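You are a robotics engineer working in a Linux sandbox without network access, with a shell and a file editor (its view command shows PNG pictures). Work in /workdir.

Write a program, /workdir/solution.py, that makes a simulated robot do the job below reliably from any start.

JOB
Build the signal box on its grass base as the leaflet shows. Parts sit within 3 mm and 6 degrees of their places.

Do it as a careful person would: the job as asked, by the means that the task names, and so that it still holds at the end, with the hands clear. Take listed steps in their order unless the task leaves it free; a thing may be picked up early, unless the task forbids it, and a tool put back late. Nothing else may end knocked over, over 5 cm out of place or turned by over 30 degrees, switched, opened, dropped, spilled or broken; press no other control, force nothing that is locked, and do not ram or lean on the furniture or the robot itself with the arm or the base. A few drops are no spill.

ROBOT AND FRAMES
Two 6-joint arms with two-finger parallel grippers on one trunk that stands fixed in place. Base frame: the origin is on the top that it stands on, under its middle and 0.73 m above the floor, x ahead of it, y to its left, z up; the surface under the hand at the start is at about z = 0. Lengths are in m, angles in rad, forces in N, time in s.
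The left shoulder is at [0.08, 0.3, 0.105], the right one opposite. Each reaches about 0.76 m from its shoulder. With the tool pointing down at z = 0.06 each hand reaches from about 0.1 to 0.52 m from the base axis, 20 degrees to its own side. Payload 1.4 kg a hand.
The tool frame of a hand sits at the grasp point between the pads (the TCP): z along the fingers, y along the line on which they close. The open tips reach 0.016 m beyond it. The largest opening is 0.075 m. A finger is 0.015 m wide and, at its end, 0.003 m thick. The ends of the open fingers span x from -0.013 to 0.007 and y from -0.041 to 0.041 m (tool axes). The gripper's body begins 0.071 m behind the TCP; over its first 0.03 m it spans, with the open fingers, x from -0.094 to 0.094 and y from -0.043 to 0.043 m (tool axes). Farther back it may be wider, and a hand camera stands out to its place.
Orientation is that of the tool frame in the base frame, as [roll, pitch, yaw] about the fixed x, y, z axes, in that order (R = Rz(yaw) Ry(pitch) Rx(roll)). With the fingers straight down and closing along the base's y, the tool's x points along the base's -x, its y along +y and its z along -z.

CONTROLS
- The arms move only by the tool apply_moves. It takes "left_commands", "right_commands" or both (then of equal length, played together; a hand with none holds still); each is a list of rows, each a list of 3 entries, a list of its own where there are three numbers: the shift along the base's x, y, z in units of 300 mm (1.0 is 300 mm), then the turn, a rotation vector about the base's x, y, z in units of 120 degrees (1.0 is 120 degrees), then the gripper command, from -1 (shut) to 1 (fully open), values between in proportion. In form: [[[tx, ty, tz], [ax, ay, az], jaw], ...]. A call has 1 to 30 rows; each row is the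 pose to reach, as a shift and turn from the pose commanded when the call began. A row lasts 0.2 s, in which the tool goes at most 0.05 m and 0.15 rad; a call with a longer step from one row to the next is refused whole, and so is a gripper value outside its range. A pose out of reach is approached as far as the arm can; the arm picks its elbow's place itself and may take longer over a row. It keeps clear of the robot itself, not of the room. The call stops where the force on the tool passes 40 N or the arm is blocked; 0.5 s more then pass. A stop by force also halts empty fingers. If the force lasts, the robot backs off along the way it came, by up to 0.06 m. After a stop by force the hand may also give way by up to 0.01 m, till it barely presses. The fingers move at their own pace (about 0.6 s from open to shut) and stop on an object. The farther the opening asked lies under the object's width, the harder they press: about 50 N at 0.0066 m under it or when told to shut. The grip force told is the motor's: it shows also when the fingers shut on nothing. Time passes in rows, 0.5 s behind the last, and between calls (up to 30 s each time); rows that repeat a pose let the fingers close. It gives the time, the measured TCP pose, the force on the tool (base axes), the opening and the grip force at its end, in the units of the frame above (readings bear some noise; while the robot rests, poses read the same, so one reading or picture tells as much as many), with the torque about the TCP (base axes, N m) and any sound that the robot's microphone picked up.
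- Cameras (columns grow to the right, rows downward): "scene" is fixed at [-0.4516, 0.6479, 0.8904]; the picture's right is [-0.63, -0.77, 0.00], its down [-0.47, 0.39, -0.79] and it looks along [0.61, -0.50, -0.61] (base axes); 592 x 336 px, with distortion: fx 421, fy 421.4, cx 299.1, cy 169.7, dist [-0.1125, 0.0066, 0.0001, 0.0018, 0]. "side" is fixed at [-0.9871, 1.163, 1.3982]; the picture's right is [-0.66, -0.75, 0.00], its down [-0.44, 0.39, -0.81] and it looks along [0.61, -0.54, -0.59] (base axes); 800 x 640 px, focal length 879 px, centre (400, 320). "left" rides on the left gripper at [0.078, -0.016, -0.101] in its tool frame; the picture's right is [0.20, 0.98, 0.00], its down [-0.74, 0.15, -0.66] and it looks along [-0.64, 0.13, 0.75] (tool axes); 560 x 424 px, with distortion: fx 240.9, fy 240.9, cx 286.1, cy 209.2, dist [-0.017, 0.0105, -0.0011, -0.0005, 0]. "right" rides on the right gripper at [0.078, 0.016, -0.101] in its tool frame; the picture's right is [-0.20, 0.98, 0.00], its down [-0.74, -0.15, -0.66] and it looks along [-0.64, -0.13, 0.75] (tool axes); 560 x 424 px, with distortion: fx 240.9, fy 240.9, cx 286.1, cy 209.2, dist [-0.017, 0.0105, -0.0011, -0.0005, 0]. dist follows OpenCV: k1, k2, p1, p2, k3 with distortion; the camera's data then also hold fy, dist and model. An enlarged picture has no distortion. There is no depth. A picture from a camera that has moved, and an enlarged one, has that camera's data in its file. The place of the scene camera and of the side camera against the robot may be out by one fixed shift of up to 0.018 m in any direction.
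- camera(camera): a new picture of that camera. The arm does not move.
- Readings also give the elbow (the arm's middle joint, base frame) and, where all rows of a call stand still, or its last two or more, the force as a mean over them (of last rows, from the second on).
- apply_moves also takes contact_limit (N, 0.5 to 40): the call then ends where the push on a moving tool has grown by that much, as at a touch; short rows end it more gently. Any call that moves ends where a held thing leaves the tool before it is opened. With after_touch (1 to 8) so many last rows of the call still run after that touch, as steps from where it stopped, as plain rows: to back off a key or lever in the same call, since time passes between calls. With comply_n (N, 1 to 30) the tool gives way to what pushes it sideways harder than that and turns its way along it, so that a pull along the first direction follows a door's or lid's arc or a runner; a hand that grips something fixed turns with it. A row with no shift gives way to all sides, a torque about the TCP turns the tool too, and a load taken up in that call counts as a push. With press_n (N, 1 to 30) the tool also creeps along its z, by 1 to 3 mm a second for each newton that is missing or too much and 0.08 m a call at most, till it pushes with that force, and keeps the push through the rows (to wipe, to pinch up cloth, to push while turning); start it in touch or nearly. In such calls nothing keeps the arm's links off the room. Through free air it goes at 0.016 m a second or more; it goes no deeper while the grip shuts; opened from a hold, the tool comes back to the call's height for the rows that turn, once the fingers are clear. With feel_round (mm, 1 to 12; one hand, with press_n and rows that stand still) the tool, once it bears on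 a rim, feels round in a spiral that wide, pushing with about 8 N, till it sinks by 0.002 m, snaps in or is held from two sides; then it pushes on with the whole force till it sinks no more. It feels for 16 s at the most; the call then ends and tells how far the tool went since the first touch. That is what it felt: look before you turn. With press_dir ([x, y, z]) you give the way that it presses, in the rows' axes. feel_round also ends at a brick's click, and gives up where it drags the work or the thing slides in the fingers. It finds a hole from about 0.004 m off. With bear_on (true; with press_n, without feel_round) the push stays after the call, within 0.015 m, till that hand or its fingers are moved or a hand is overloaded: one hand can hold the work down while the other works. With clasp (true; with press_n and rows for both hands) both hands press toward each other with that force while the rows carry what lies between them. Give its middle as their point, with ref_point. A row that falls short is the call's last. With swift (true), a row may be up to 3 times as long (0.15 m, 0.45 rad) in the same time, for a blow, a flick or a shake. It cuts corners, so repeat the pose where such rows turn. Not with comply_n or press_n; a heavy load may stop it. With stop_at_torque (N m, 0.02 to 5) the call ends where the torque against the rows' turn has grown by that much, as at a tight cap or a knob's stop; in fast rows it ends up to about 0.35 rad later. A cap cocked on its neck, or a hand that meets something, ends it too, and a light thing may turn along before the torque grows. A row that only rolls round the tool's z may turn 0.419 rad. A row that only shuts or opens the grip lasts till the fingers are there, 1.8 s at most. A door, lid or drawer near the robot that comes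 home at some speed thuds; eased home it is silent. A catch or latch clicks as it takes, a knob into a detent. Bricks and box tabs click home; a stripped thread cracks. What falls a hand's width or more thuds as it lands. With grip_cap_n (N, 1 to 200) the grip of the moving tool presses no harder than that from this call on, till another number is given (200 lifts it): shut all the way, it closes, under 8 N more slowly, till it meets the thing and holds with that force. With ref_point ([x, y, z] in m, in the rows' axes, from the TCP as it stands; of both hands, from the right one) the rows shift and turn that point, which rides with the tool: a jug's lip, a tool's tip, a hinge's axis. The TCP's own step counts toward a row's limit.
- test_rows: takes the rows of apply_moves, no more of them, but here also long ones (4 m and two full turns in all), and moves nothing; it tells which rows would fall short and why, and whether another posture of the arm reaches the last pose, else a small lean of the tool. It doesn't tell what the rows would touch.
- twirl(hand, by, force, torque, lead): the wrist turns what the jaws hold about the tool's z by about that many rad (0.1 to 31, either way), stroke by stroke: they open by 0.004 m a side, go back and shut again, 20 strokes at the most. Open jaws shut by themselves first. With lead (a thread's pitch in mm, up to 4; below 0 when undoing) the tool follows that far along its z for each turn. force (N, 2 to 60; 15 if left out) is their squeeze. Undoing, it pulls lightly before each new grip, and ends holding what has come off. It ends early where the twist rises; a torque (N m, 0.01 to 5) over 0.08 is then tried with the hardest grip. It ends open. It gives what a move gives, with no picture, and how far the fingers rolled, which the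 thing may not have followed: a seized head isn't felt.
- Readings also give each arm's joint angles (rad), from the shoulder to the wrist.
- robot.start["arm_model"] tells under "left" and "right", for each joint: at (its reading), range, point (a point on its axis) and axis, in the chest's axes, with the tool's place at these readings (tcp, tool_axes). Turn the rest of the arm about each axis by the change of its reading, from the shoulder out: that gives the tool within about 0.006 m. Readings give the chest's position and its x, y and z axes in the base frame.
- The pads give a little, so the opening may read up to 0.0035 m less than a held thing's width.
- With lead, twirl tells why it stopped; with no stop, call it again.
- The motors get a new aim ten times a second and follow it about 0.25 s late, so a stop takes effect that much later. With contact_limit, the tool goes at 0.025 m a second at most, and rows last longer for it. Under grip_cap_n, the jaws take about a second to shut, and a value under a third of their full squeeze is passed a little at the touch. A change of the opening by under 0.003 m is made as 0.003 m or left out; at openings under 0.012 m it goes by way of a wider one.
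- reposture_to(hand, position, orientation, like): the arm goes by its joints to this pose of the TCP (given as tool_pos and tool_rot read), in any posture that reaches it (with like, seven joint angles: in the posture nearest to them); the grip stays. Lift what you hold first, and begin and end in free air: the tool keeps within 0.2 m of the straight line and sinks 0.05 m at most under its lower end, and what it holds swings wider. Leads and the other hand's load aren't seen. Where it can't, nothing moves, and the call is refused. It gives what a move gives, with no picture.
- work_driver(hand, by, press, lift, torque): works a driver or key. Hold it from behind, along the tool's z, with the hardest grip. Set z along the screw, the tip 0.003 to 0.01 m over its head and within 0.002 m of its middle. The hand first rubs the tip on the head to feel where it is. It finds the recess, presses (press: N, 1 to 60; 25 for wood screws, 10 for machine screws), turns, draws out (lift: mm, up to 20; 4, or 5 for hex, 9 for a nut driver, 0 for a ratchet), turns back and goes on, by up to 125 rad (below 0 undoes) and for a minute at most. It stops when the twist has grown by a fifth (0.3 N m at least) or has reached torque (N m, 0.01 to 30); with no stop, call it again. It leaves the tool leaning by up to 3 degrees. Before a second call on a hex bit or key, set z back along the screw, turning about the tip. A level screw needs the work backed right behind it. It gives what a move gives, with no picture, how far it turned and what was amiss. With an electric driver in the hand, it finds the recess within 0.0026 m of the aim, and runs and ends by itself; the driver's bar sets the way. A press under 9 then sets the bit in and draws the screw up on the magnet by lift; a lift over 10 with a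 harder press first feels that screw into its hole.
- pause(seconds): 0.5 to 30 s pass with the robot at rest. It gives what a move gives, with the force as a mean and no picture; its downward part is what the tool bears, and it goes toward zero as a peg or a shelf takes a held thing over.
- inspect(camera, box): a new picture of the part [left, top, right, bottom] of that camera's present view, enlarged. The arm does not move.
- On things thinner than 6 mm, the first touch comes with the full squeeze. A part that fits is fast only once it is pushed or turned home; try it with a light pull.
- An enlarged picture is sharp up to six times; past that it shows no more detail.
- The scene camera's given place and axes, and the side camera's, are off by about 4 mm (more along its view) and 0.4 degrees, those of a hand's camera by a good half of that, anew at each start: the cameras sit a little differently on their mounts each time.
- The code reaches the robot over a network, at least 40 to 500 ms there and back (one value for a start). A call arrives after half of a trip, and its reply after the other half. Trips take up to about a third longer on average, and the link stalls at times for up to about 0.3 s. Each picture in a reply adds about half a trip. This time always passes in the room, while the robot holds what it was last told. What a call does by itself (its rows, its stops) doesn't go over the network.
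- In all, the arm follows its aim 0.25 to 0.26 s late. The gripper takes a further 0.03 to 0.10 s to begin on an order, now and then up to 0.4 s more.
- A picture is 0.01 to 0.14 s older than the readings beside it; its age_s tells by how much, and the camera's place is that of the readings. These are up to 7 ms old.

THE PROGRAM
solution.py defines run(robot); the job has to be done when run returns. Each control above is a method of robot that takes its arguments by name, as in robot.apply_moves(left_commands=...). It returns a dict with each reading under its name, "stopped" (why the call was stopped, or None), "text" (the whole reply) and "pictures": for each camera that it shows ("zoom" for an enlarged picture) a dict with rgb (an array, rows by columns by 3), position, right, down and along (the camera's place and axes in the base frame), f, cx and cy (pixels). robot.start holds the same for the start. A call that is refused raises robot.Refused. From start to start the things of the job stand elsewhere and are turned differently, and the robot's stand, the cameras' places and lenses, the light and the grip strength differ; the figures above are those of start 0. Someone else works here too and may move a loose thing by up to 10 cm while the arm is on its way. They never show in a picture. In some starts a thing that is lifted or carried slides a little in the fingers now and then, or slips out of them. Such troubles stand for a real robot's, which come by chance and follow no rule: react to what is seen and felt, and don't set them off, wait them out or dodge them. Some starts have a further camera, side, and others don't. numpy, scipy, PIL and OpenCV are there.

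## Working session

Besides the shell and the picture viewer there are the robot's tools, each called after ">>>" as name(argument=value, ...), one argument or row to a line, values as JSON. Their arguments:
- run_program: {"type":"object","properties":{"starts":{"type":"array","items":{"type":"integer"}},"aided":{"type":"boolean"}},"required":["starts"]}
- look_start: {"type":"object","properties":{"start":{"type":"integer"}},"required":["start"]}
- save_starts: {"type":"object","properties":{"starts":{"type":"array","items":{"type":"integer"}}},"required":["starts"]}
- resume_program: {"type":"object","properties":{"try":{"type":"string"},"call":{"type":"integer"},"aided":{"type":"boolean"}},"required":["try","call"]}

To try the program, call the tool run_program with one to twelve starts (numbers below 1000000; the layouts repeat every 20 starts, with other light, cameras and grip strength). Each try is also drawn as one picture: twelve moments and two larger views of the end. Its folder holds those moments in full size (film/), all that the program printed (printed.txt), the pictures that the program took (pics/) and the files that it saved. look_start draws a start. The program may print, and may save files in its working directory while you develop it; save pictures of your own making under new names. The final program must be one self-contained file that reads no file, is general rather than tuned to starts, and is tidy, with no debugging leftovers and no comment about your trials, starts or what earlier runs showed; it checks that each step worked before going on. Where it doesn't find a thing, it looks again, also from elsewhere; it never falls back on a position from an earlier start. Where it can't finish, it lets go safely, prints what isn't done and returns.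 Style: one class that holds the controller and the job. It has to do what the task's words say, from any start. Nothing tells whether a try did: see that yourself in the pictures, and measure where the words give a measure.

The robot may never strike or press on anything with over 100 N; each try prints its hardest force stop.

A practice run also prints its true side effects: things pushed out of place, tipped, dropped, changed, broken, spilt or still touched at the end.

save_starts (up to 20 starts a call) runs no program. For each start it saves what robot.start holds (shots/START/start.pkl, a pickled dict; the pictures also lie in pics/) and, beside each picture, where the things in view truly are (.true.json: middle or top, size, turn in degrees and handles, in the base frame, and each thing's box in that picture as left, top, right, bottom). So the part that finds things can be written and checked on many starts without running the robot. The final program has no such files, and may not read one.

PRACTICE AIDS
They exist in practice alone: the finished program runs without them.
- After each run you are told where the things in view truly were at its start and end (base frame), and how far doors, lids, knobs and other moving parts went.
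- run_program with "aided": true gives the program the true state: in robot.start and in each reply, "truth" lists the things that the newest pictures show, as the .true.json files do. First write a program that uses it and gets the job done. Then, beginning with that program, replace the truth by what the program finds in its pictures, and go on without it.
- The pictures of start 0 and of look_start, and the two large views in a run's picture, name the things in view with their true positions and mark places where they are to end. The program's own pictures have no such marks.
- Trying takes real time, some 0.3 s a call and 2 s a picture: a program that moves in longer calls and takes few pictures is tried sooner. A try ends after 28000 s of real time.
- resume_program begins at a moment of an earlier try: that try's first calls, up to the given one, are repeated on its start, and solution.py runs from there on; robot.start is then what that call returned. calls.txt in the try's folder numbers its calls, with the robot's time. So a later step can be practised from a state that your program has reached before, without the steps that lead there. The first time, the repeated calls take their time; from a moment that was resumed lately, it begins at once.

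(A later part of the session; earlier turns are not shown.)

```bash
cd /workdir; cat src/a_math.py src/b_col.py src/b_geo.py src/c_parts.py
```

```text
from contextlib import suppress
from functools import lru_cache
from types import SimpleNamespace

import cv2
import numpy as np
from scipy.linalg import block_diag
from scipy.spatial import ConvexHull
from scipy.spatial.transform import Rotation

MM, DEG = 0.001, np.pi / 180
HANDS = ("left", "right")
DOWN = np.diag([-1.0, 1.0, -1.0, 1.0])


# ---------------------------------------------------------------- poses

def pose(shift=(0, 0, 0), turn=(0, 0, 0)):
    """Homogeneous transforms from shifts and rotation vectors; both may be batches."""
    shift, turn = np.broadcast_arrays(np.asarray(shift, float), np.asarray(turn, float))
    T = np.zeros(shift.shape[:-1] + (4, 4))
    T[..., :3, :3] = Rotation.from_rotvec(turn.reshape(-1, 3).copy()).as_matrix().reshape(T.shape[:-2] + (3, 3))
    T[..., :3, 3], T[..., 3, 3] = shift, 1
    return T


def at(x=0, y=0, z=0, yaw=0):
    """A level pose from millimetres and degrees."""
    return pose(np.array([x, y, z]) * MM, (0, 0, yaw * DEG))


def nudge(twist):
    return pose(twist[..., :3], twist[..., 3:])


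def twist_of(T):
    return np.r_[T[:3, 3], Rotation.from_matrix(T[:3, :3]).as_rotvec()]


def inv(T):
    return np.linalg.inv(T)


def carry(T, points):
    return points @ np.swapaxes(T[..., :3, :3], -1, -2) + T[..., None, :3, 3]


def raised(T, height):
    return pose(np.multiply.outer(height, (0, 0, 1))) @ T


def adjoint(T):
    A = np.zeros((6, 6))
    A[:3, :3] = A[3:, 3:] = T[:3, :3]
    A[:3, 3:] = np.cross(T[:3, 3], T[:3, :3], axisb=0, axisc=0)
    return A


def spread(mm, deg):
    """Covariance of a pose from its deviations along and about the three axes."""
    return np.diag(np.r_[np.ones(3) * mm * MM, np.ones(3) * deg * DEG] ** 2)


def about(T, covariance):
    """A covariance given in the frame T, seen from the frame that T is given in."""
    return adjoint(T) @ covariance @ adjoint(T).T


def frame(position, x, y, z):
    u, _, v = np.linalg.svd(np.c_[x, y, z])
    T = pose(position)
    T[:3, :3] = u @ v
    return T


def norm(vectors):
    return np.linalg.norm(vectors, axis=-1)


# ---------------------------------------------------------------- paints

# A colour is (log red/green, log green/blue, mean log level). Each row is one cluster of a paint: its share,
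# its middle, how the first two drift with the level and the second with the first, and the three deviations.
COLOURS = (
    ("wood", 0.20, (0.17, 0.37, 4.60), (-0.16, -0.31, 1.25), (0.131, 0.124, 0.57)),
    ("wood", 0.80, (0.20, 0.37, 4.94), (-0.12, -0.12, 0.76), (0.048, 0.050, 0.26)),
    ("board", 0.06, (0.29, 0.49, 4.33), (-0.16, -0.29, 1.74), (0.084, 0.083, 0.50)),
    ("board", 0.94, (0.15, 0.35, 5.15), (-0.14, -0.18, 0.80), (0.050, 0.053, 0.23)),
    ("grass", 1.00, (-0.21, 0.77, 4.51), (0.07, -0.10, -0.03), (0.049, 0.056, 0.29)),
    ("green", 0.29, (-0.43, 0.83, 2.98), (0.11, 0.17, -0.25), (0.207, 0.118, 0.27)),
    ("green", 0.71, (-0.33, 0.74, 3.77), (0.41, -0.34, 0.04), (0.273, 0.099, 0.49)),
    ("brick", 0.18, (0.86, 0.30, 2.81), (0.80, 0.44, 0.17), (0.239, 0.096, 0.36)),
    ("brick", 0.36, (1.00, 0.60, 3.70), (-0.21, -0.12, 0.16), (0.101, 0.098, 0.35)),
    ("brick", 0.46, (0.53, 0.43, 4.10), (-0.23, -0.13, 0.38), (0.117, 0.087, 0.49)),
    ("red", 0.15, (1.75, 0.31, 3.41), (-0.68, 0.16, 0.05), (0.296, 0.152, 0.37)),
    ("red", 0.85, (0.83, 0.45, 4.57), (-0.28, -0.13, 0.27), (0.072, 0.045, 0.27)),
    ("stone", 0.12, (0.08, 0.19, 4.53), (0.00, -0.04, 0.47), (0.042, 0.048, 0.33)),
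    ("stone", 0.88, (0.03, 0.10, 5.17), (-0.01, -0.05, 0.29), (0.036, 0.038, 0.22)),
    ("cream", 0.38, (0.18, 0.39, 4.65), (-0.02, -0.09, 1.34), (0.078, 0.082, 0.32)),
    ("cream", 0.62, (0.05, 0.15, 5.30), (-0.12, -0.30, 1.19), (0.043, 0.064, 0.25)),
    ("slate", 0.05, (0.16, 0.21, 3.03), (-0.17, -0.10, 1.08), (0.108, 0.109, 0.31)),
    ("slate", 0.95, (-0.04, -0.05, 4.40), (0.00, -0.01, 0.58), (0.041, 0.045, 0.31)),
    ("black", 0.55, (0.26, 0.37, 3.16), (-0.04, 0.19, 0.85), (0.076, 0.112, 0.45)),
    ("black", 0.45, (0.04, 0.09, 3.78), (0.03, 0.06, 1.34), (0.082, 0.088, 0.43)),
    ("earth", 1.00, (0.48, 0.50, 3.03), (0.02, 0.42, 0.43), (0.087, 0.104, 0.37)),
    ("desk", 0.40, (0.72, 0.73, 3.23), (-0.27, 0.35, -0.49), (0.067, 0.119, 0.29)),
    ("desk", 0.60, (0.37, 0.26, 4.53), (-0.07, -0.07, 0.71), (0.055, 0.046, 0.21)),
    ("barrel", 0.32, (0.67, 0.71, 3.24), (-0.13, 0.51, 0.28), (0.074, 0.126, 0.34)),
    ("barrel", 0.68, (0.35, 0.38, 4.59), (-0.15, -0.27, 1.43), (0.067, 0.066, 0.29)),
    ("clay", 1.00, (0.57, 0.75, 4.40), (-0.27, -0.24, 0.72), (0.082, 0.082, 0.50)),
    ("yellow", 1.00, (0.34, 1.80, 4.21), (-0.18, -0.65, 1.99), (0.060, 0.421, 0.36)),
    ("blue", 1.00, (-0.42, -0.61, 3.80), (0.25, 0.30, 0.65), (0.206, 0.084, 0.48)),
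    ("robot", 1.00, (0.19, 0.34, 4.18), (-0.04, -0.01, 1.22), (0.082, 0.084, 0.82)),
)
PAINT = {name: i for i, name in enumerate(dict.fromkeys(row[0] for row in COLOURS))}
GRID_START, GRID_STEP, GRID_SIZE = np.float32([-1.2, -1.2, 2.1]), np.float32([0.03, 0.04, 0.09]), (98, 82, 40)


# ---------------------------------------------------------------- shapes, as unions of convex pieces (mm)

def piece(points, paint, top=None, smooth=False):
    points = np.array(points, float) * MM
    hull = ConvexHull(points)
    first = (hull.equations[:, :3] @ hull.equations[:, :3].T > 1 - 1e-7).argmax(1)
    kept, face = np.unique(first, return_inverse=True)
    edges = [(*sorted(np.delete(corners, k)), face[i], face[j]) for i, corners in enumerate(hull.simplices)
             for k, j in enumerate(hull.neighbors[i]) if j > i and face[i] != face[j]]
    planes = hull.equations[kept]
    paints = np.where(planes[:, 2] > 0.5, PAINT[top or paint], PAINT[paint])
    return SimpleNamespace(points=points, planes=planes, paints=paints, edges=sorted(edges), smooth=smooth,
                           facets=hull.simplices, face=face)


def box(xs, ys, zs, paint, top=None):
    return piece([(x, y, z) for x in xs for y in ys for z in zs], paint, top)


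def lathe(profile, paint, sides=20):
    angles = np.arange(sides) * 2 * np.pi / sides
    return piece([(r * np.cos(a), r * np.sin(a), z) for r, z in profile for a in angles], paint, smooth=True)


def kerb(x, y, half_x, half_y, width, zs, paint):
    return [side for s in (1, -1) for side in (
        box((x - half_x - width, x + half_x + width), (y + s * half_y, y + s * (half_y + width)), zs, paint),
        box((x + s * half_x, x + s * (half_x + width)), (y - half_y, y + half_y), zs, paint))]


def ring(x, y, radii, zs, paint):
    angles = np.linspace(0, 2 * np.pi, 17)
    return [piece([(x + r * np.cos(a), y + r * np.sin(a), z) for r in radii for z in zs for a in angles[i:i + 2]], paint)
            for i in range(16)]


def body(pieces, spacing=4 * MM):
    """Pieces joined for ray casting and distances, with probe points along their edges."""
    most = max(len(p.planes) for p in pieces)
    planes = np.array([np.pad(p.planes, ((0, most - len(p.planes)), (0, 0)), "edge") for p in pieces])
    paints = np.array([np.pad(p.paints, (0, most - len(p.paints)), "edge") for p in pieces])
    bounds = np.array([(p.points.min(0), p.points.max(0)) for p in pieces])
    corners = np.array([[(x, y, z) for x in b[:, 0] for y in b[:, 1] for z in b[:, 2]] for b in bounds])
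    low, high = bounds[:, 0].min(0), bounds[:, 1].max(0)
    box_corners = np.array([(x, y, z) for x in (low[0], high[0]) for y in (low[1], high[1]) for z in (low[2], high[2])])
    probes = np.concatenate([np.linspace(*p.points[[a, b]], 2 + int(norm(p.points[a] - p.points[b]) / spacing))
                             for p in pieces for a, b, _, _ in p.edges])
    return SimpleNamespace(planes=planes, paints=paints, corners=corners, box=box_corners, probes=np.unique(probes.round(5), axis=0),
                           middle=(low + high) / 2, half=(high - low) / 2)


def distance(shape, points):
    """Distance of points from a shape, below zero inside it."""
    planes = shape.planes.astype("f4").transpose(1, 0, 2)
    heights = planes.reshape(-1, 4) @ np.c_[points, np.ones(len(points))].astype("f4").T
    return heights.reshape(planes.shape[:2] + (len(points),)).max(0).min(0)


def nearness(shape, points):
    """Like distance, for points in any layout; far from the shape, its bounding box stands in for it."""
    distances = (np.abs(points - shape.middle) - shape.half).max(-1)
    near = distances < 0.05
    distances[near] = np.maximum(distances[near], distance(shape, points[near]))
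    return distances


def gap(moving, poses, fixed, T):
    """The clearance between a shape at several poses and a fixed one."""
    relative = inv(T) @ poses
    gaps = (np.abs(carry(relative, moving.middle[None])[:, 0] - fixed.middle) - fixed.half
            - np.abs(relative[:, :3, :3]) @ moving.half).max(1)
    near = gaps < 0.04
    if near.any():
        gaps[near] = np.minimum(nearness(fixed, carry(relative[near], moving.probes)).min(1),
                                nearness(moving, carry(inv(relative[near]), fixed.probes)).min(1))
    return gaps


def model(pieces):
    """A body with sample points on its open edges and faces."""
    shape = body(pieces)
    step = np.clip(norm(shape.half) / 50, 1 * MM, 4 * MM)
    rng = np.random.default_rng(0)
    edges, facets = [], []
    for p in pieces:
        for a, b, f, g in p.edges:
            along, sides = p.points[b] - p.points[a], p.planes[[f, g], :3]
            count = round(norm(along) / step)
            edges += [(p.points[a] + along * (i + 0.5) / count, along / norm(along), sides,
                       p.smooth and sides[0] @ sides[1] > 0.8) for i in range(count)]
        facets += [(p.points[corners], p.planes[f, :3], p.paints[f]) for corners, f in zip(p.facets, p.face)]
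    points, directions, sides, smooth = map(np.array, zip(*edges))
    bare = distance(shape, points + 0.05 * MM * sides.sum(1)) > 0.01 * MM
    shape.edge = SimpleNamespace(points=points[bare], directions=directions[bare], sides=sides[bare],
                                 smooth=smooth[bare], step=step, phase=np.cumsum(bare)[bare] * 0.618034 % 1)
    corners, normals, paints = map(np.array, zip(*facets))
    areas = norm(np.cross(corners[:, 1] - corners[:, 0], corners[:, 2] - corners[:, 0])) / 2
    picks = rng.choice(len(areas), 3000, p=areas / areas.sum())
    points = np.einsum("ij,ijk->ik", rng.dirichlet((1, 1, 1), len(picks)), corners[picks])
    bare = distance(shape, points + 0.05 * MM * normals[picks]) > 0.01 * MM
    shape.skin = SimpleNamespace(points=points[bare], normals=normals[picks][bare], paints=paints[picks][bare],
                                 area=areas.sum() / len(picks))
    return shape


def cast(scene, rays):
    """What rays (x/z, y/z) meet in a scene of (shape, pose in the camera): depth, index, paint and normal."""
    depth, index = np.full(len(rays), np.inf), np.full(len(rays), -1)
    paint, normal = np.full(len(rays), PAINT["wood"]), np.zeros((len(rays), 3))
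    directions = np.c_[rays, np.ones(len(rays))]
    for k, (shape, T) in enumerate(scene):
        corners = carry(T, shape.corners)
        if corners[..., 2].max() < 5 * MM:
            continue
        flat = corners[..., :2] / np.maximum(corners[..., 2:], 2 * MM)
        low, high = flat.min(1), flat.max(1)
        near = np.flatnonzero(((rays > low.min(0)) & (rays < high.max(0))).all(1))
        u, v = rays[near, :1], rays[near, 1:]
        ray, part = np.nonzero((u > low[:, 0]) & (u < high[:, 0]) & (v > low[:, 1]) & (v < high[:, 1]))
        if not len(ray):
            continue
        ray, normals = near[ray], shape.planes[..., :3] @ T[:3, :3].T
        slope = np.einsum("ipk,ik->ip", normals[part], directions[ray]) + 1e-12
        reach = (normals @ T[:3, 3] - shape.planes[..., 3])[part] / slope
        entries = np.where(slope < 0, reach, 0)
        entry, face = entries.max(1), entries.argmax(1)
        hits = np.flatnonzero((entry > 3 * MM) & (entry < depth[ray]) & (entry < np.where(slope > 0, reach, np.inf).min(1)))
        hits = hits[np.argsort(-entry[hits])]
        ray, part, face = ray[hits], part[hits], face[hits]
        depth[ray], index[ray], paint[ray], normal[ray] = entry[hits], k, shape.paints[part, face], normals[part, face]
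    return depth, index, paint, normal


# ---------------------------------------------------------------- the kit (mm; origin under the middle of each part)

def both(half):
    return -half, half


def corner_boxes(xs, ys, zs, paint, top=None):
    return [box(a * np.array(xs), b * np.array(ys), zs, paint, top) for a in (1, -1) for b in (1, -1)]


def pinch(middle, axis, width, cost=0.0):
    """Two faces that the pads can take, around a point of the part."""
    return SimpleNamespace(middle=np.array(middle) * MM, axis=np.array(axis, float), width=width * MM, cost=cost)


def pinches_round(heights, width, count, cost=0.0):
    return [pinch((0, 0, z), (np.cos(a), np.sin(a), 0), width, cost) for z in heights for a in np.arange(count) * np.pi / count]


def part(pieces, solid=None, pinches=(), place=None, entry=0, turns=1, lies=(), alike=(), courses=(), on="base"):
    """A part's looks and, where simpler, its solid; its place on the part that bears it and the height above that at
    which it enters; in how many turns about its upright it is the same; the sides it can fall on; the turns after which
    it looks nearly the same, and the heights of mortar lines that tell these apart."""
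    thing = model(pieces)
    thing.solid, thing.pinches, thing.place, thing.entry = body(solid or pieces), pinches, place, entry * MM
    thing.round, thing.courses, thing.on = turns > 4, courses, on
    thing.rests = pose(turn=np.array([(0, 0, 0), *lies]) * DEG)
    thing.half_turns, thing.ways = (pose(thing.middle) @ pose(turn=np.array(angles) * DEG) @ pose(-thing.middle)
                                    for angles in (180 * np.eye(3), [(0, 0, 0), *alike]))
    thing.twins = pose(turn=np.outer(np.arange(turns), (0, 0, 2 * np.pi / turns)))
    return thing


def wall(half, place, openings=(), courses=()):
    slab = [box(both(half), both(2.5), (0, 54), "brick", "red")]
    trim = [decal for x, w, z0, z1, paint in openings for decal in (
        box((x - w, x + w), both(2.6), (z0, z1), "cream"),
        box((x - w + 1.5, x + w - 1.5), both(2.7), (z0 + 1.5 * (z0 > 0), z1 - 3.4), paint))]
    faces = [pinch((x, 0, z), (0, 1, 0), 5, abs(x) / 20) for x in (-12, 0, 12) for z in (36, 44)]
    edges = [pinch((x, y, 27), (0, 0, 1), 54) for x in both(half - 10) + both(0.6 * half) for y in both(1)]
    ends = [pinch((0, y, 27), (1, 0, 0), 55) for y in both(1) if half < 30]
    return part(slab + trim, slab, faces + edges + ends, place, entry=54, turns=2, lies=[(90, 0, 0)],
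                alike=[(0, angle, 0) for angle in ((90, 180, 270) if half < 30 else (180,))], courses=courses)


def make_kit():
    X, Y, Z = np.eye(3)
    sides = [(90, 0, 0), (-90, 0, 0)]
    kit = {}

    slab = [box(both(102), both(66), (0, 16.2), "earth", "grass")]
    posts = [p for xs, ys, z in (((52.5, 62.4), (28.4, 38.3), 70), ((48.5, 52.5), (24.4, 28.4), 69.2),
                                 ((58.4, 62.4), (24.4, 28.4), 69.2), ((48.5, 52.5), (34.3, 38.3), 69.2))
             for p in corner_boxes(xs, ys, (16, z), "brick", "red")]
    kit["base"] = part(slab + posts + [box(both(62.4), both(38.3), (15, 16.3), "stone")]
                       + kerb(79.7, -9, 11.7, 43.8, 4, (16, 19.8), "stone") + ring(-82.6, -22.2, (10.8, 13.7), (16, 21), "stone"),
                       slab + corner_boxes((48.5, 62.4), (24.4, 38.3), (16, 70), "brick")
                       + [box((64, 95.5), (-57, 39), (16, 20), "stone"), box((-96, -69), (-36, -8.5), (16, 21), "stone")])

    barrel = [lathe([(8.2, 0), (9.7, 1.5), (9.7, 26)], "barrel")]
    kit["butt"] = part(barrel + [lathe([(9.9, z), (9.9, z + 2)], "black") for z in (5, 19)], barrel,
                       pinches_round((13, 17, 21), 19.4, 12) + [pinch((0, 0, 13), Z, 26, 1)], at(-82.6, -22.2, 16), entry=5, turns=24,
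                       lies=sides[:1], alike=[(180, 0, 0)])

    parapet = [piece([(x, y, z) for x in (6, 11) for y, z in ((-43, 0), (43, 0), (43, 78), (15, 78), (-43, 21))], "brick", "stone")]
    steps = [box((-11, 6), (-43 + 6.4 * i, -43 + 6.4 * (i + 1) if i < 9 else 43), (0, 6.2 * (i + 1)), "brick", "stone") for i in range(10)]
    flight = [piece([(x, y, z) for x in (-11, 6) for y, z in ((-43, 0), (43, 0), (43, 62), (14.6, 62), (-43, 6.2))], "brick")]
    kit["stairs"] = part(parapet + steps, parapet + flight,
                         [pinch((0, y, z), X, 22) for y, z in ((8, 38), (16, 46), (24, 46))] + [pinch((8.5, y, 70), X, 5, 1) for y in (20, 28)]
                         + [pinch((8.5, -18, 39), X, 5, 4), pinch((-6, 28, 31), Z, 62, 3)],
                         at(79.7, -9, 16), entry=5, lies=[(0, 90, 0), (0, -90, 0), (-90, 0, 0)])

    kit["short wall"] = wall(27.5, at(55.45, 0, 16, 90), courses=5 + 5.7 * np.arange(9))
    kit["long wall"] = wall(51.5, at(0, 31.35, 16), courses=(2.5, 11.1, 22.4, 33.7, 42.4, 45))
    kit["door wall"] = wall(27.5, at(-55.45, 0, 16, 90), [(0, 10.6, 0, 41.4, "green")])
    kit["window wall"] = wall(51.5, at(0, -31.35, 16), [(x, 8.6, 16.3, 41.3, "black") for x in (-28, 0, 28)])

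    deck = [box(both(47), both(23), (0, 5), "board"), box(both(62), both(38), (5, 9), "board"),
            box(both(56), both(33), (9, 13), "board"), box((-19, 11), (8, 22), (13, 33), "desk")]
    kit["floor"] = part(deck + kerb(-8, -17, 28.4, 7.4, 3.2, (13, 16), "slate") + ring(36, 14.1, (8.6, 11.6), (13, 16.7), "slate"),
                        deck + [box((-40, 24), (-28, -6), (12, 16), "slate"), box((24.5, 47.5), (2.5, 25.5), (12, 17), "slate")],
                        [pinch((-4, 15, 26), Y, 14), pinch((-4, 15, 26), X, 30, 0.5)], at(0, 0, 65), entry=5)

    kit["stove"] = part([lathe([(7.7, 0), (7.7, 19.8), (6.2, 21.8)], "black"), lathe([(2.4, 21.8), (2.4, 33)], "black", 12)], None,
                        pinches_round((12,), 15, 12) + pinches_round((27,), 4.8, 12, 6), at(36, 14.1, 13), entry=4, turns=24, lies=sides[:1], on="floor")

    frame_ = [box(both(28), both(7), (0, 11), "black")]
    levers = [box((8 * i - 25.5, 8 * i - 22.5), both(1.5), (11, 23.7), paint)
              for i, paint in enumerate(("yellow", "red", "blue", "cream", "blue", "red", "yellow"))]
    kit["levers"] = part(frame_ + levers, frame_ + [box(both(25.5), both(1.5), (11, 30), "black")],
                         [pinch((0, 0, 9), Y, 14), pinch((0, 0, 7), X, 56, 4)], at(-8, -17, 13), entry=4, turns=2, lies=sides[:1], on="floor")

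    bars = [box((x - 1, x + 1), (s * 36.2, s * 37.8), (15, 39), "green") for x in np.arange(-2, 3) * 19.4 for s in (1, -1)]
    kit["cabin"] = part(kerb(0, 0, 58, 34, 4, (0, 15), "cream") + kerb(0, 0, 58, 34, 4, (39, 44), "cream") + bars
                        + corner_boxes((57.9, 62.2), (33.9, 38.2), (0, 44.1), "green") + corner_boxes((60.2, 61.8), (10, 12), (15, 39), "green")
                        + [box((61, 62.3), (13, 33.4), (2, 39), "green")], kerb(0, 0, 58, 34, 4, (0, 44), "cream"),
                        [pinch((x, s * 36, 38), Y, 4, abs(x) / 20) for s in (1, -1) for x in (-15, 0, 15)]
                        + [pinch((s * 60, 0, 38), X, 4, 1.5) for s in (1, -1)], at(0, 0, 9), entry=4,
                        lies=sides, alike=[(0, 0, 180)], on="floor")

    hip = piece([(x, y, z) for a, b, z in ((68, 44, 8.2), (46, 10.2, 27)) for x in both(a) for y in both(b)], "slate")
    kit["roof"] = part([box(both(57), both(33), (0, 5), "cream"), box(both(68), both(44), (5, 8.2), "cream"), hip,
                        box(both(18), both(7), (26, 39.4), "cream")] + kerb(36, 0, 7.5, 7.5, 3.2, (26, 32), "slate"), None,
                       [pinch((0, 0, 34), Y, 14)], at(0, 0, 39), entry=5, alike=[(0, 0, 180)], on="cabin")

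    kit["chimney"] = part([box(both(7), both(7), (0, 28), "brick", "red"), lathe([(4.3, 28), (3.7, 38)], "clay", 12)], None,
                          pinches_round((15, 21), 14, 2) + pinches_round((25,), 14, 2, 1) + pinches_round((33,), 8.3, 4, 2), at(36, 0, 26), entry=6, turns=4, lies=sides[:1], on="roof")
    return kit


def panel(pieces, sides):
    """A pale thing that is found by the contrast along some of its sides, each given by its ends and the way inward."""
    thing = part(pieces)
    thing.rim = np.concatenate([np.linspace(a, b, 20) for a, b, _ in sides]) * MM
    thing.inward = np.repeat([inward for _, _, inward in sides], 20, 0)
    return thing


def make_furniture():
    board = panel([box(both(155), both(125), (0, 8), "board"), box((148, 155), both(125), (8, 26), "wood", "board")],
                  [((-155, -120, 8), (-155, 120, 8), (1, 0, 0))] + [((-150, 125 * s, 8), (130, 125 * s, 8), (0, -s, 0)) for s in both(1)])
    leaflet = panel([piece([(x, y, z) for x, z in ((0, 0), (135, 265), (193, 0)) for y in both(210)], "stone")],
                    [((0, 0, 0), (0, 205 * s, 0), (0.45, 0, 0.89)) for s in both(1)]
                    + [((3, 210 * s, 6), (70, 210 * s, 137), (0, -s, 0)) for s in both(1)])
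    plates = [box((24, 96), (y - 100, y + 100), (0, 4), "robot") for y in both(300)]
    columns = [[(60 + 40 * np.cos(a), y + 40 * np.sin(a), z) for z in (60, 0, 145) for a in np.arange(8) * np.pi / 4] for y in both(300)]
    shunned = [piece([*plate.points / MM, *column[:8]], "robot") for plate, column in zip(plates, columns)]
    columns = [piece(column, "robot") for column in columns]
    return {"wall board": board, "roof board": board, "leaflet": leaflet, "feet": part(plates + columns, shunned + columns)}
```

```bash
cd /workdir; cat src/d_vis.py
```

```text
# ---------------------------------------------------------------- pictures

FRONT = 0.56                  # how far ahead things are looked for


def paint_table():
    """For each cell of the colour grid, how strongly it speaks for each paint (clipped log odds)."""
    cells = np.stack(np.indices(GRID_SIZE), -1).reshape(-1, 3).astype("f4") * GRID_STEP + GRID_START
    density = np.zeros((len(cells), len(PAINT)), "f4")
    for paint, share, (red, green, light), (red_slope, green_slope, coupling), deviations in COLOURS:
        d_light = cells[:, 2] - light
        d_red = cells[:, 0] - red - red_slope * d_light
        d_green = cells[:, 1] - green - green_slope * d_light - coupling * d_red
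        square = ((np.c_[d_red, d_green, d_light] / deviations) ** 2).sum(1)
        density[:, PAINT[paint]] += share * (1 + square / 8) ** -5.5 / np.prod(deviations)
    usual = 0.3 * density[:, PAINT["wood"]] + 0.7 * density.mean(1) + 0.02
    return np.log(np.minimum(0.08 + density / usual[:, None], 5))


def prepare(picture):
    """A picture without distortion, with its pixels sorted into the colour grid."""
    rgb, f = picture["rgb"], picture["f"]
    centre = np.array([picture["cx"], picture["cy"]]) - 0.5
    if picture.get("dist") is not None:
        lens, ideal = (np.array([[f, 0, centre[0]], [0, fy, centre[1]], [0, 0, 1]]) for fy in (picture.get("fy", f), f))
        maps = cv2.initUndistortRectifyMap(lens, np.array(picture["dist"], float), None, ideal, rgb.shape[1::-1], cv2.CV_32FC1)
        rgb = cv2.remap(rgb, *maps, cv2.INTER_CUBIC, borderMode=cv2.BORDER_REPLICATE)
    image = cv2.GaussianBlur(rgb.astype("f4"), (0, 0), 0.6)
    r, g, b = np.log(image + 8).transpose(2, 0, 1)
    cell = np.rint((np.dstack([r - g, g - b, (r + g + b) / 3]) - GRID_START) / GRID_STEP).astype(int)
    return SimpleNamespace(image=image, f=f, centre=centre, size=np.array(rgb.shape[1::-1]),
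                           cells=np.ravel_multi_index(tuple(cell.transpose(2, 0, 1)), GRID_SIZE, "clip").astype("i4"),
                           told=frame(picture["position"], picture["right"], picture["down"], picture["along"]))


def pixels(view, points):
    return points[..., :2] / np.maximum(points[..., 2:], MM) * view.f + view.centre


def within(view, px, border=0):
    return (px[..., 0] > border) & (px[..., 1] > border) & (px[..., 0] < view.size[0] - 1 - border) & (px[..., 1] < view.size[1] - 1 - border)


def pixel_index(view, px):
    column, row = (np.clip(px[..., i] + 0.5, 0, view.size[i] - 1).astype("i4") for i in (0, 1))
    return row * view.size[0] + column


def odds(view, px, paints):
    return view.table.ravel()[view.cells.ravel()[pixel_index(view, px)] * len(PAINT) + paints]


def flow(view, T, points):
    """How the pixels of a thing's points move with its twist: one 2 x 6 matrix a point."""
    seen = carry(T, points)
    depth = np.maximum(seen[:, 2], 10 * MM)[:, None, None]
    shift = (T[:2, :3] - seen[:, :2, None] / depth * T[2, :3]) * view.f / depth
    return np.concatenate([shift, np.cross(points[:, None], shift)], 2)


def outline(view, scene, taps, most):
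    """Visible edge points of the scene's first thing, with the paints due at pixel offsets across each edge."""
    shape, T = scene[0]
    edge = shape.edge
    seen, turned = carry(T, edge.points), edge.directions @ T[:3, :3].T
    facing = np.einsum("ijk,ik->ij", edge.sides @ T[:3, :3].T, seen) < 0
    depth, px = np.maximum(seen[:, 2:], MM), pixels(view, seen)
    along = turned[:, :2] - seen[:, :2] / depth * turned[:, 2:]
    length = norm(along) * edge.step * view.f / depth[:, 0]
    shown = np.where(edge.smooth, facing[:, 0] != facing[:, 1], facing.any(1)) & (seen[:, 2] > 0.02) & within(view, px, 5)
    shown &= ~view.arms[pixel_index(view, px)]
    i = np.flatnonzero(shown & (norm(along) > 0.15) & (edge.phase < length / max(2.5, length[shown].sum() / most)))
    i = i[cast(scene, (px[i] - view.centre) / view.f)[0] > seen[i, 2] - 0.4 * MM]
    along = along[i] / norm(along[i])[:, None]
    across = np.c_[-along[:, 1], along[:, 0]]
    offsets = np.r_[-np.array(taps[::-1]), taps]
    spots = px[i, None] + across[:, None] * offsets[:, None]
    depth, index, paint, normal = (a.reshape((len(i), len(offsets)) + a.shape[1:])
                                   for a in cast(scene, (spots.reshape(-1, 2) - view.centre) / view.f))
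    a, b = len(taps) - 1, len(taps)
    contrast = paint[:, a] != paint[:, b]
    broken = ((normal[:, a] * normal[:, b]).sum(1) < 0.8) | (np.abs(np.minimum(depth[:, a], 9) - np.minimum(depth[:, b], 9)) > 3 * MM)
    good = (contrast | broken) & ((index[:, a] == 0) | (index[:, b] == 0)) & (paint != PAINT["robot"]).all(1)
    return SimpleNamespace(points=edge.points[i][good], px=px[i][good], along=along[good], across=across[good],
                           spots=spots[good], paints=paint[good], contrast=contrast[good])


def coarse_step(view, scene, offset, prior, reach, rng):
    """The twist that lays the thing's paints best on the picture, by a random search that narrows."""
    edge = outline(view, scene, [1.3, max(3, reach / 5), max(5, reach / 2)], 350)
    if len(edge.px) < 8:
        return np.zeros(6)
    J = flow(view, scene[0][1], edge.points)
    stiffness = inv(prior)
    scatter = np.linalg.cholesky(inv(stiffness + np.einsum("iak,ial->kl", J, J) / len(J) / (reach / 2) ** 2))
    taps = rng.permutation(edge.paints.size)[:420]
    spots, paints = edge.spots.reshape(-1, 2)[taps].astype("f4"), edge.paints.ravel()[taps].astype("i4")
    J = J[taps // 6].reshape(-1, 6).astype("f4")
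    best = np.zeros((1, 6))
    for scale, count in ((1, 700), (0.4, 250), (0.2, 250), (0.1, 200)):
        twists = np.r_[best, best[rng.integers(len(best), size=count)] + scale * rng.normal(size=(count, 6)) @ scatter.T]
        moved = spots + (twists.astype("f4") @ J.T).reshape(len(twists), -1, 2)
        score = 150 * odds(view, moved, paints).mean(1) - 0.5 * (((twists + offset) @ stiffness) * (twists + offset)).sum(1)
        best = twists[np.argsort(-score)[:8]]
    return best[0]


def fine_step(view, scene, offset, prior, reach):
    """One robust least-squares step onto the picture's edges, with its information and the share that fits."""
    edge = outline(view, scene, [1.3, 3], 1100)
    if len(edge.px) < 8:
        return None
    steps = np.arange(-reach - 1.5, reach + 1.6, 0.5)
    lines = edge.px[:, None] + edge.across[:, None] * steps[:, None]
    profile = sum(cv2.remap(view.image, (lines + edge.along[:, None] * s).astype("f4"), None, cv2.INTER_LINEAR,
                            borderMode=cv2.BORDER_REPLICATE) for s in (-1.5, 0, 1.5)) / 3
    slope, steps = norm(profile[:, 4:] - profile[:, :-4]), steps[3:-3]
    before, peak, after = slope[:, :-2], slope[:, 1:-1], slope[:, 2:]
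    spots = edge.spots[:, None] + (edge.across[:, None] * steps[:, None])[:, :, None]
    due, swapped = (odds(view, spots, paints[:, None]).mean(2) for paints in (edge.paints, edge.paints[:, ::-1]))
    strength = (peak >= np.maximum(before, after)) * peak / (peak + np.clip(0.2 * norm(profile.mean(1)), 8, 30)[:, None])
    merit = strength / (1 + np.exp(-2 * due)) / (1 + np.exp(2 * (swapped - due)))
    pick = np.arange(len(merit)), (merit * np.exp(-(steps / reach) ** 2)).argmax(1)
    bend = np.minimum(before[pick] - 2 * peak[pick] + after[pick], -1e-6)
    miss = steps[pick[1]] + np.clip(0.25 * (before[pick] - after[pick]) / bend, -0.25, 0.25)
    J = np.einsum("ia,iak->ik", edge.across, flow(view, scene[0][1], edge.points))
    stiffness, twist = inv(prior), np.zeros(6)
    for width in np.geomspace(reach, max(1, reach / 3), 6):
        weight = merit[pick] / (1 + ((miss - J @ twist) / width) ** 2) ** 2
        information, pull = J.T @ (weight[:, None] * J), J.T @ (weight * miss)
        twist = np.linalg.solve(information + stiffness, pull - stiffness @ offset)
    fits = (np.abs(miss - J @ twist) < 1.3) & (merit[pick] > 0.15)
    return SimpleNamespace(twist=twist, information=information, edge=edge, fits=fits,
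                           quality=(fits & edge.contrast).sum() / (edge.contrast.sum() + 4))


def align(view, scene, prior, rng):
    """Fits the scene's first thing to the picture, starting at its pose there, which has the given covariance."""
    shape, start = scene[0]
    J = flow(view, start, shape.box)
    reach = min(2.5 * np.sqrt(np.median(np.einsum("iak,kl,ial->i", J, prior, J))), 200)
    T, fit = start, None
    while reach > 4:
        T = T @ nudge(coarse_step(view, [(shape, T)] + scene[1:], twist_of(inv(start) @ T), prior, reach, rng))
        reach /= 2.5
    for reach in (4, 3, 2):
        fit = fine_step(view, [(shape, T)] + scene[1:], twist_of(inv(start) @ T), prior, reach)
        if fit is None:
            return None
        T = fit.pose = T @ nudge(fit.twist)
    return fit


def coarse_rays(view):
    """The rays of every third pixel, and a function that spreads what they meet over all pixels."""
    grid = np.stack(np.meshgrid(*(np.arange(1, size, 3) for size in view.size)), -1)

    def mask(hits, rim=0):
        hits = cv2.dilate(hits.reshape(grid.shape[:2]).astype("f4"), np.ones((2 * rim + 1, 2 * rim + 1)))
        return cv2.resize(hits, view.size.tolist()).ravel() > 0.1

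    return (grid.reshape(-1, 2) - view.centre) / view.f, mask


def blocked(middles, radii, rays):
    """Which rays meet one of some balls in front of the camera."""
    along = np.c_[rays, np.ones(len(rays))] @ middles.T / np.sqrt(1 + (rays ** 2).sum(1, keepdims=True))
    return ((along > 0) & ((middles ** 2).sum(1) - along ** 2 < radii ** 2)).any(1)


def account(view, hiding, bearing, sides):
    """Notes which pixels are free to show something new, being on the bench and not of a thing that hides it,
    and how well the bare wood, or a thing that may bear it, accounts for their colours."""
    rays, mask = coarse_rays(view)
    _, index, paints, _ = cast(hiding + bearing, rays)
    world = np.c_[rays, np.ones(len(rays))] @ view.camera[:3, :3].T
    x, y, _ = (view.camera[:3, 3] + world * (view.camera[2, 3] / np.maximum(-world[:, 2:], 1e-3))).T
    borne, off = index >= len(hiding), (x > FRONT + 0.02) | (x < 0) | (y < sides[0]) | (y > sides[1])
    view.clear = ~(view.arms | mask((index >= 0) & ~borne))
    view.free = view.clear & ~mask(off & ~borne)
    cells = view.cells.ravel()
    view.usual = np.maximum(view.table[cells[:, None], [PAINT["wood"], PAINT["board"]]].max(1), -1)
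    for paint in np.unique(paints[borne]):
        near = mask(borne & (paints == paint), 1)
        view.usual[near] = np.maximum(view.usual[near], view.table[cells[near], paint])


def support(view, px, paints):
    """Which pixels are free, and how much more they speak for these paints than for what is usual there."""
    index = pixel_index(view, px)
    votes = view.table.ravel()[view.cells.ravel()[index] * len(PAINT) + paints] - view.usual[index]
    return view.free[index] & within(view, px), np.maximum(votes, -0.8)


def paintwork(view, thing, poses):
    """Where a thing's outside would look different at some poses in the camera, how much each pixel speaks for each."""
    rays = coarse_rays(view)[0]
    (depths, _, paints, _), (outsides, indices, _, _) = (map(np.array, zip(*(cast([(shape, T)] + view.around, rays) for T in poses)))
                                                         for shape in (thing, thing.solid))
    px = rays * view.f + view.centre
    telling = (paints != paints[0]).any(0) & (indices == 0).all(0) & (depths.min(0) < outsides[0] + 1.5 * MM)
    return odds(view, px, paints)[:, telling & ~view.arms[pixel_index(view, px)]]


def mortar(view, thing, poses):
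    """How much lighter a wall's face is along its mortar lines than beside them, for some poses in the camera."""
    points = np.array([[(x, 0, z + beside) for x in np.linspace(-20, 20, 15) for z in thing.courses] for beside in (0, -1.3, 1.3)]) * MM
    faces = poses @ pose(np.outer(-np.sign((poses[:, :3, 1] * poses[:, :3, 3]).sum(1)), (0, thing.half[1], 0)))
    index = pixel_index(view, pixels(view, carry(faces[:, None], points.reshape(3, -1, 3))))
    light = np.log(view.image[..., 1].ravel()[index] + 8)
    return np.clip(light[:, 0] - light[:, 1:].mean(1), -0.4, 0.4) * view.clear[index].all(1)


def level_poses(spots):
    """Poses from rows of x, y, z and yaw."""
    return pose(spots[..., :3], spots[..., 3:4] * (0, 0, 1))


def guesses(thing, rest, views, rng, highest, lean):
    """Poses at which a thing agrees best with the views' colours, the best first. It rests on a given side,
    up to some height above the table, and leans by about so much."""
    normals, paints = thing.skin.normals @ rest[:3, :3].T, thing.skin.paints
    weights = ((normals[:, 2] > -0.5 - lean) & (paints != PAINT["board"])) / np.sqrt(np.bincount(paints)[paints])
    used = rng.choice(len(paints), 120, p=weights / weights.sum())
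    rest = pose(-np.r_[carry(rest, thing.skin.points[used]).mean(0)[:2], carry(rest, thing.solid.probes)[:, 2].min()]) @ rest
    points, normals, paints = carry(rest, thing.skin.points[used]).astype("f4"), normals[used].astype("f4"), paints[used]

    def placed(spots):
        return level_poses(spots) @ pose(turn=spots[:, [4, 5, 5]] * (1, 1, 0))

    def score(spots):
        total, poses = 0, placed(spots)
        for view in views:
            T = (inv(view.camera) @ poses).astype("f4")
            seen = carry(T, points)
            facing = -np.einsum("nik,nik->ni", normals @ T[:, :3, :3].transpose(0, 2, 1), seen)
            free, votes = support(view, pixels(view, seen), paints)
            weights = free * np.maximum(facing, 0) / np.einsum("nik,nik->ni", seen, seen)
            total += weights.sum(1) * np.log1p((weights * votes).sum(1) / (weights.sum(1) + 1e-6))
        corners = carry(poses @ rest, thing.box)
        return total - 1e6 * (np.maximum(corners[..., 0].max(1) - FRONT, 0) + np.maximum(-corners[..., 2].min(1) - 0.006, 0))

    seeds = []
    for view in views:
        px, sample = rng.uniform(0, view.size, (40000, 2)), rng.integers(len(used), size=40000)
        hot = np.multiply(*support(view, px, paints[sample])) > 1.5
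        rays = np.c_[(px[hot] - view.centre) / view.f, np.ones(hot.sum())] @ view.camera[:3, :3].T
        spots = np.c_[np.zeros((len(rays), 2)), highest * rng.random(len(rays)) ** 3, rng.uniform(-np.pi, np.pi, len(rays)),
                      lean * rng.normal(size=(len(rays), 2))]
        local = carry(placed(spots), points[sample[hot], None])[:, 0]
        hits = view.camera[:3, 3] + rays * ((local[:, 2] - view.camera[2, 3]) / np.minimum(rays[:, 2], -1e-3))[:, None]
        seeds.append(np.c_[(hits - local)[:, :2], spots[:, 2:]])
    seeds = rng.permutation(np.concatenate(seeds))[:4000]
    if not len(seeds):
        return []
    size = norm(thing.half)
    spots = seeds[distinct(placed(seeds) @ rest, score(seeds), thing, 0.6 * size)]
    for step in np.geomspace(0.25 * size + 2 * MM, MM, 16 if lean else 8):
        turn = 1.5 * step / size
        steps = rng.normal(size=(len(spots), 28, 6)) * (step, step, min(step, highest / 6), turn, turn * bool(lean), turn * bool(lean))
        steps[:, :4] = np.outer(np.arange(4), (0, 0, 0, np.pi / 2, 0, 0))
        steps[:, 4:10, :2] = np.c_[np.cos(spots[:, 3]), np.sin(spots[:, 3])][:, None] * rng.normal(size=(len(spots), 6, 1)) * size / 2
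        tried = spots[:, None] + steps
        tried[..., 2] = tried[..., 2].clip(0, highest)
        scores = score(tried.reshape(-1, 6)).reshape(len(spots), -1)
        spots = tried[np.arange(len(spots)), scores.argmax(1)]
    poses = placed(spots) @ rest
    return list(poses[distinct(poses, scores.max(1), thing, 0.3 * size)])


def panel_near(thing, middle, views, rng):
    """The pose near a point at which a panel's rim has the most contrast."""
    spots = np.array([[*middle[:2], 0, 0]])
    for step, count in zip(np.geomspace(0.05, 0.002, 7), (3000, 600, 400, 300, 300, 200, 200)):
        spots = spots[rng.integers(len(spots), size=count)] + rng.normal(size=(count, 4)) * (step, step, 0, 2 * step)
        points, total = thing.rim + np.array([1, -1])[:, None, None, None] * thing.inward * (step / 3 + MM), 0
        for view in views:
            px = pixels(view, carry(inv(view.camera) @ level_poses(spots), points))
            index = pixel_index(view, px)
            light, clear = np.log(view.image[..., 2].ravel()[index] + 8), (view.clear[index] & within(view, px)).all(0)
            total += (np.clip(light[0] - light[1], -0.4, 0.4) * clear).sum(1)
        spots = spots[np.argsort(-total)[:10]]
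    return level_poses(spots[0])


def distinct(poses, scores, thing, apart):
    """The indices of the best poses, leaving out each that lies near a better one."""
    corners, left, kept = carry(poses, thing.box), np.argsort(-scores), []
    while len(left) and len(kept) < 20:
        kept.append(left[0])
        alike = carry(poses[left[0]] @ thing.twins, thing.box)
        left = left[norm(corners[left, None] - alike).mean(2).min(1) > apart]
    return kept
```

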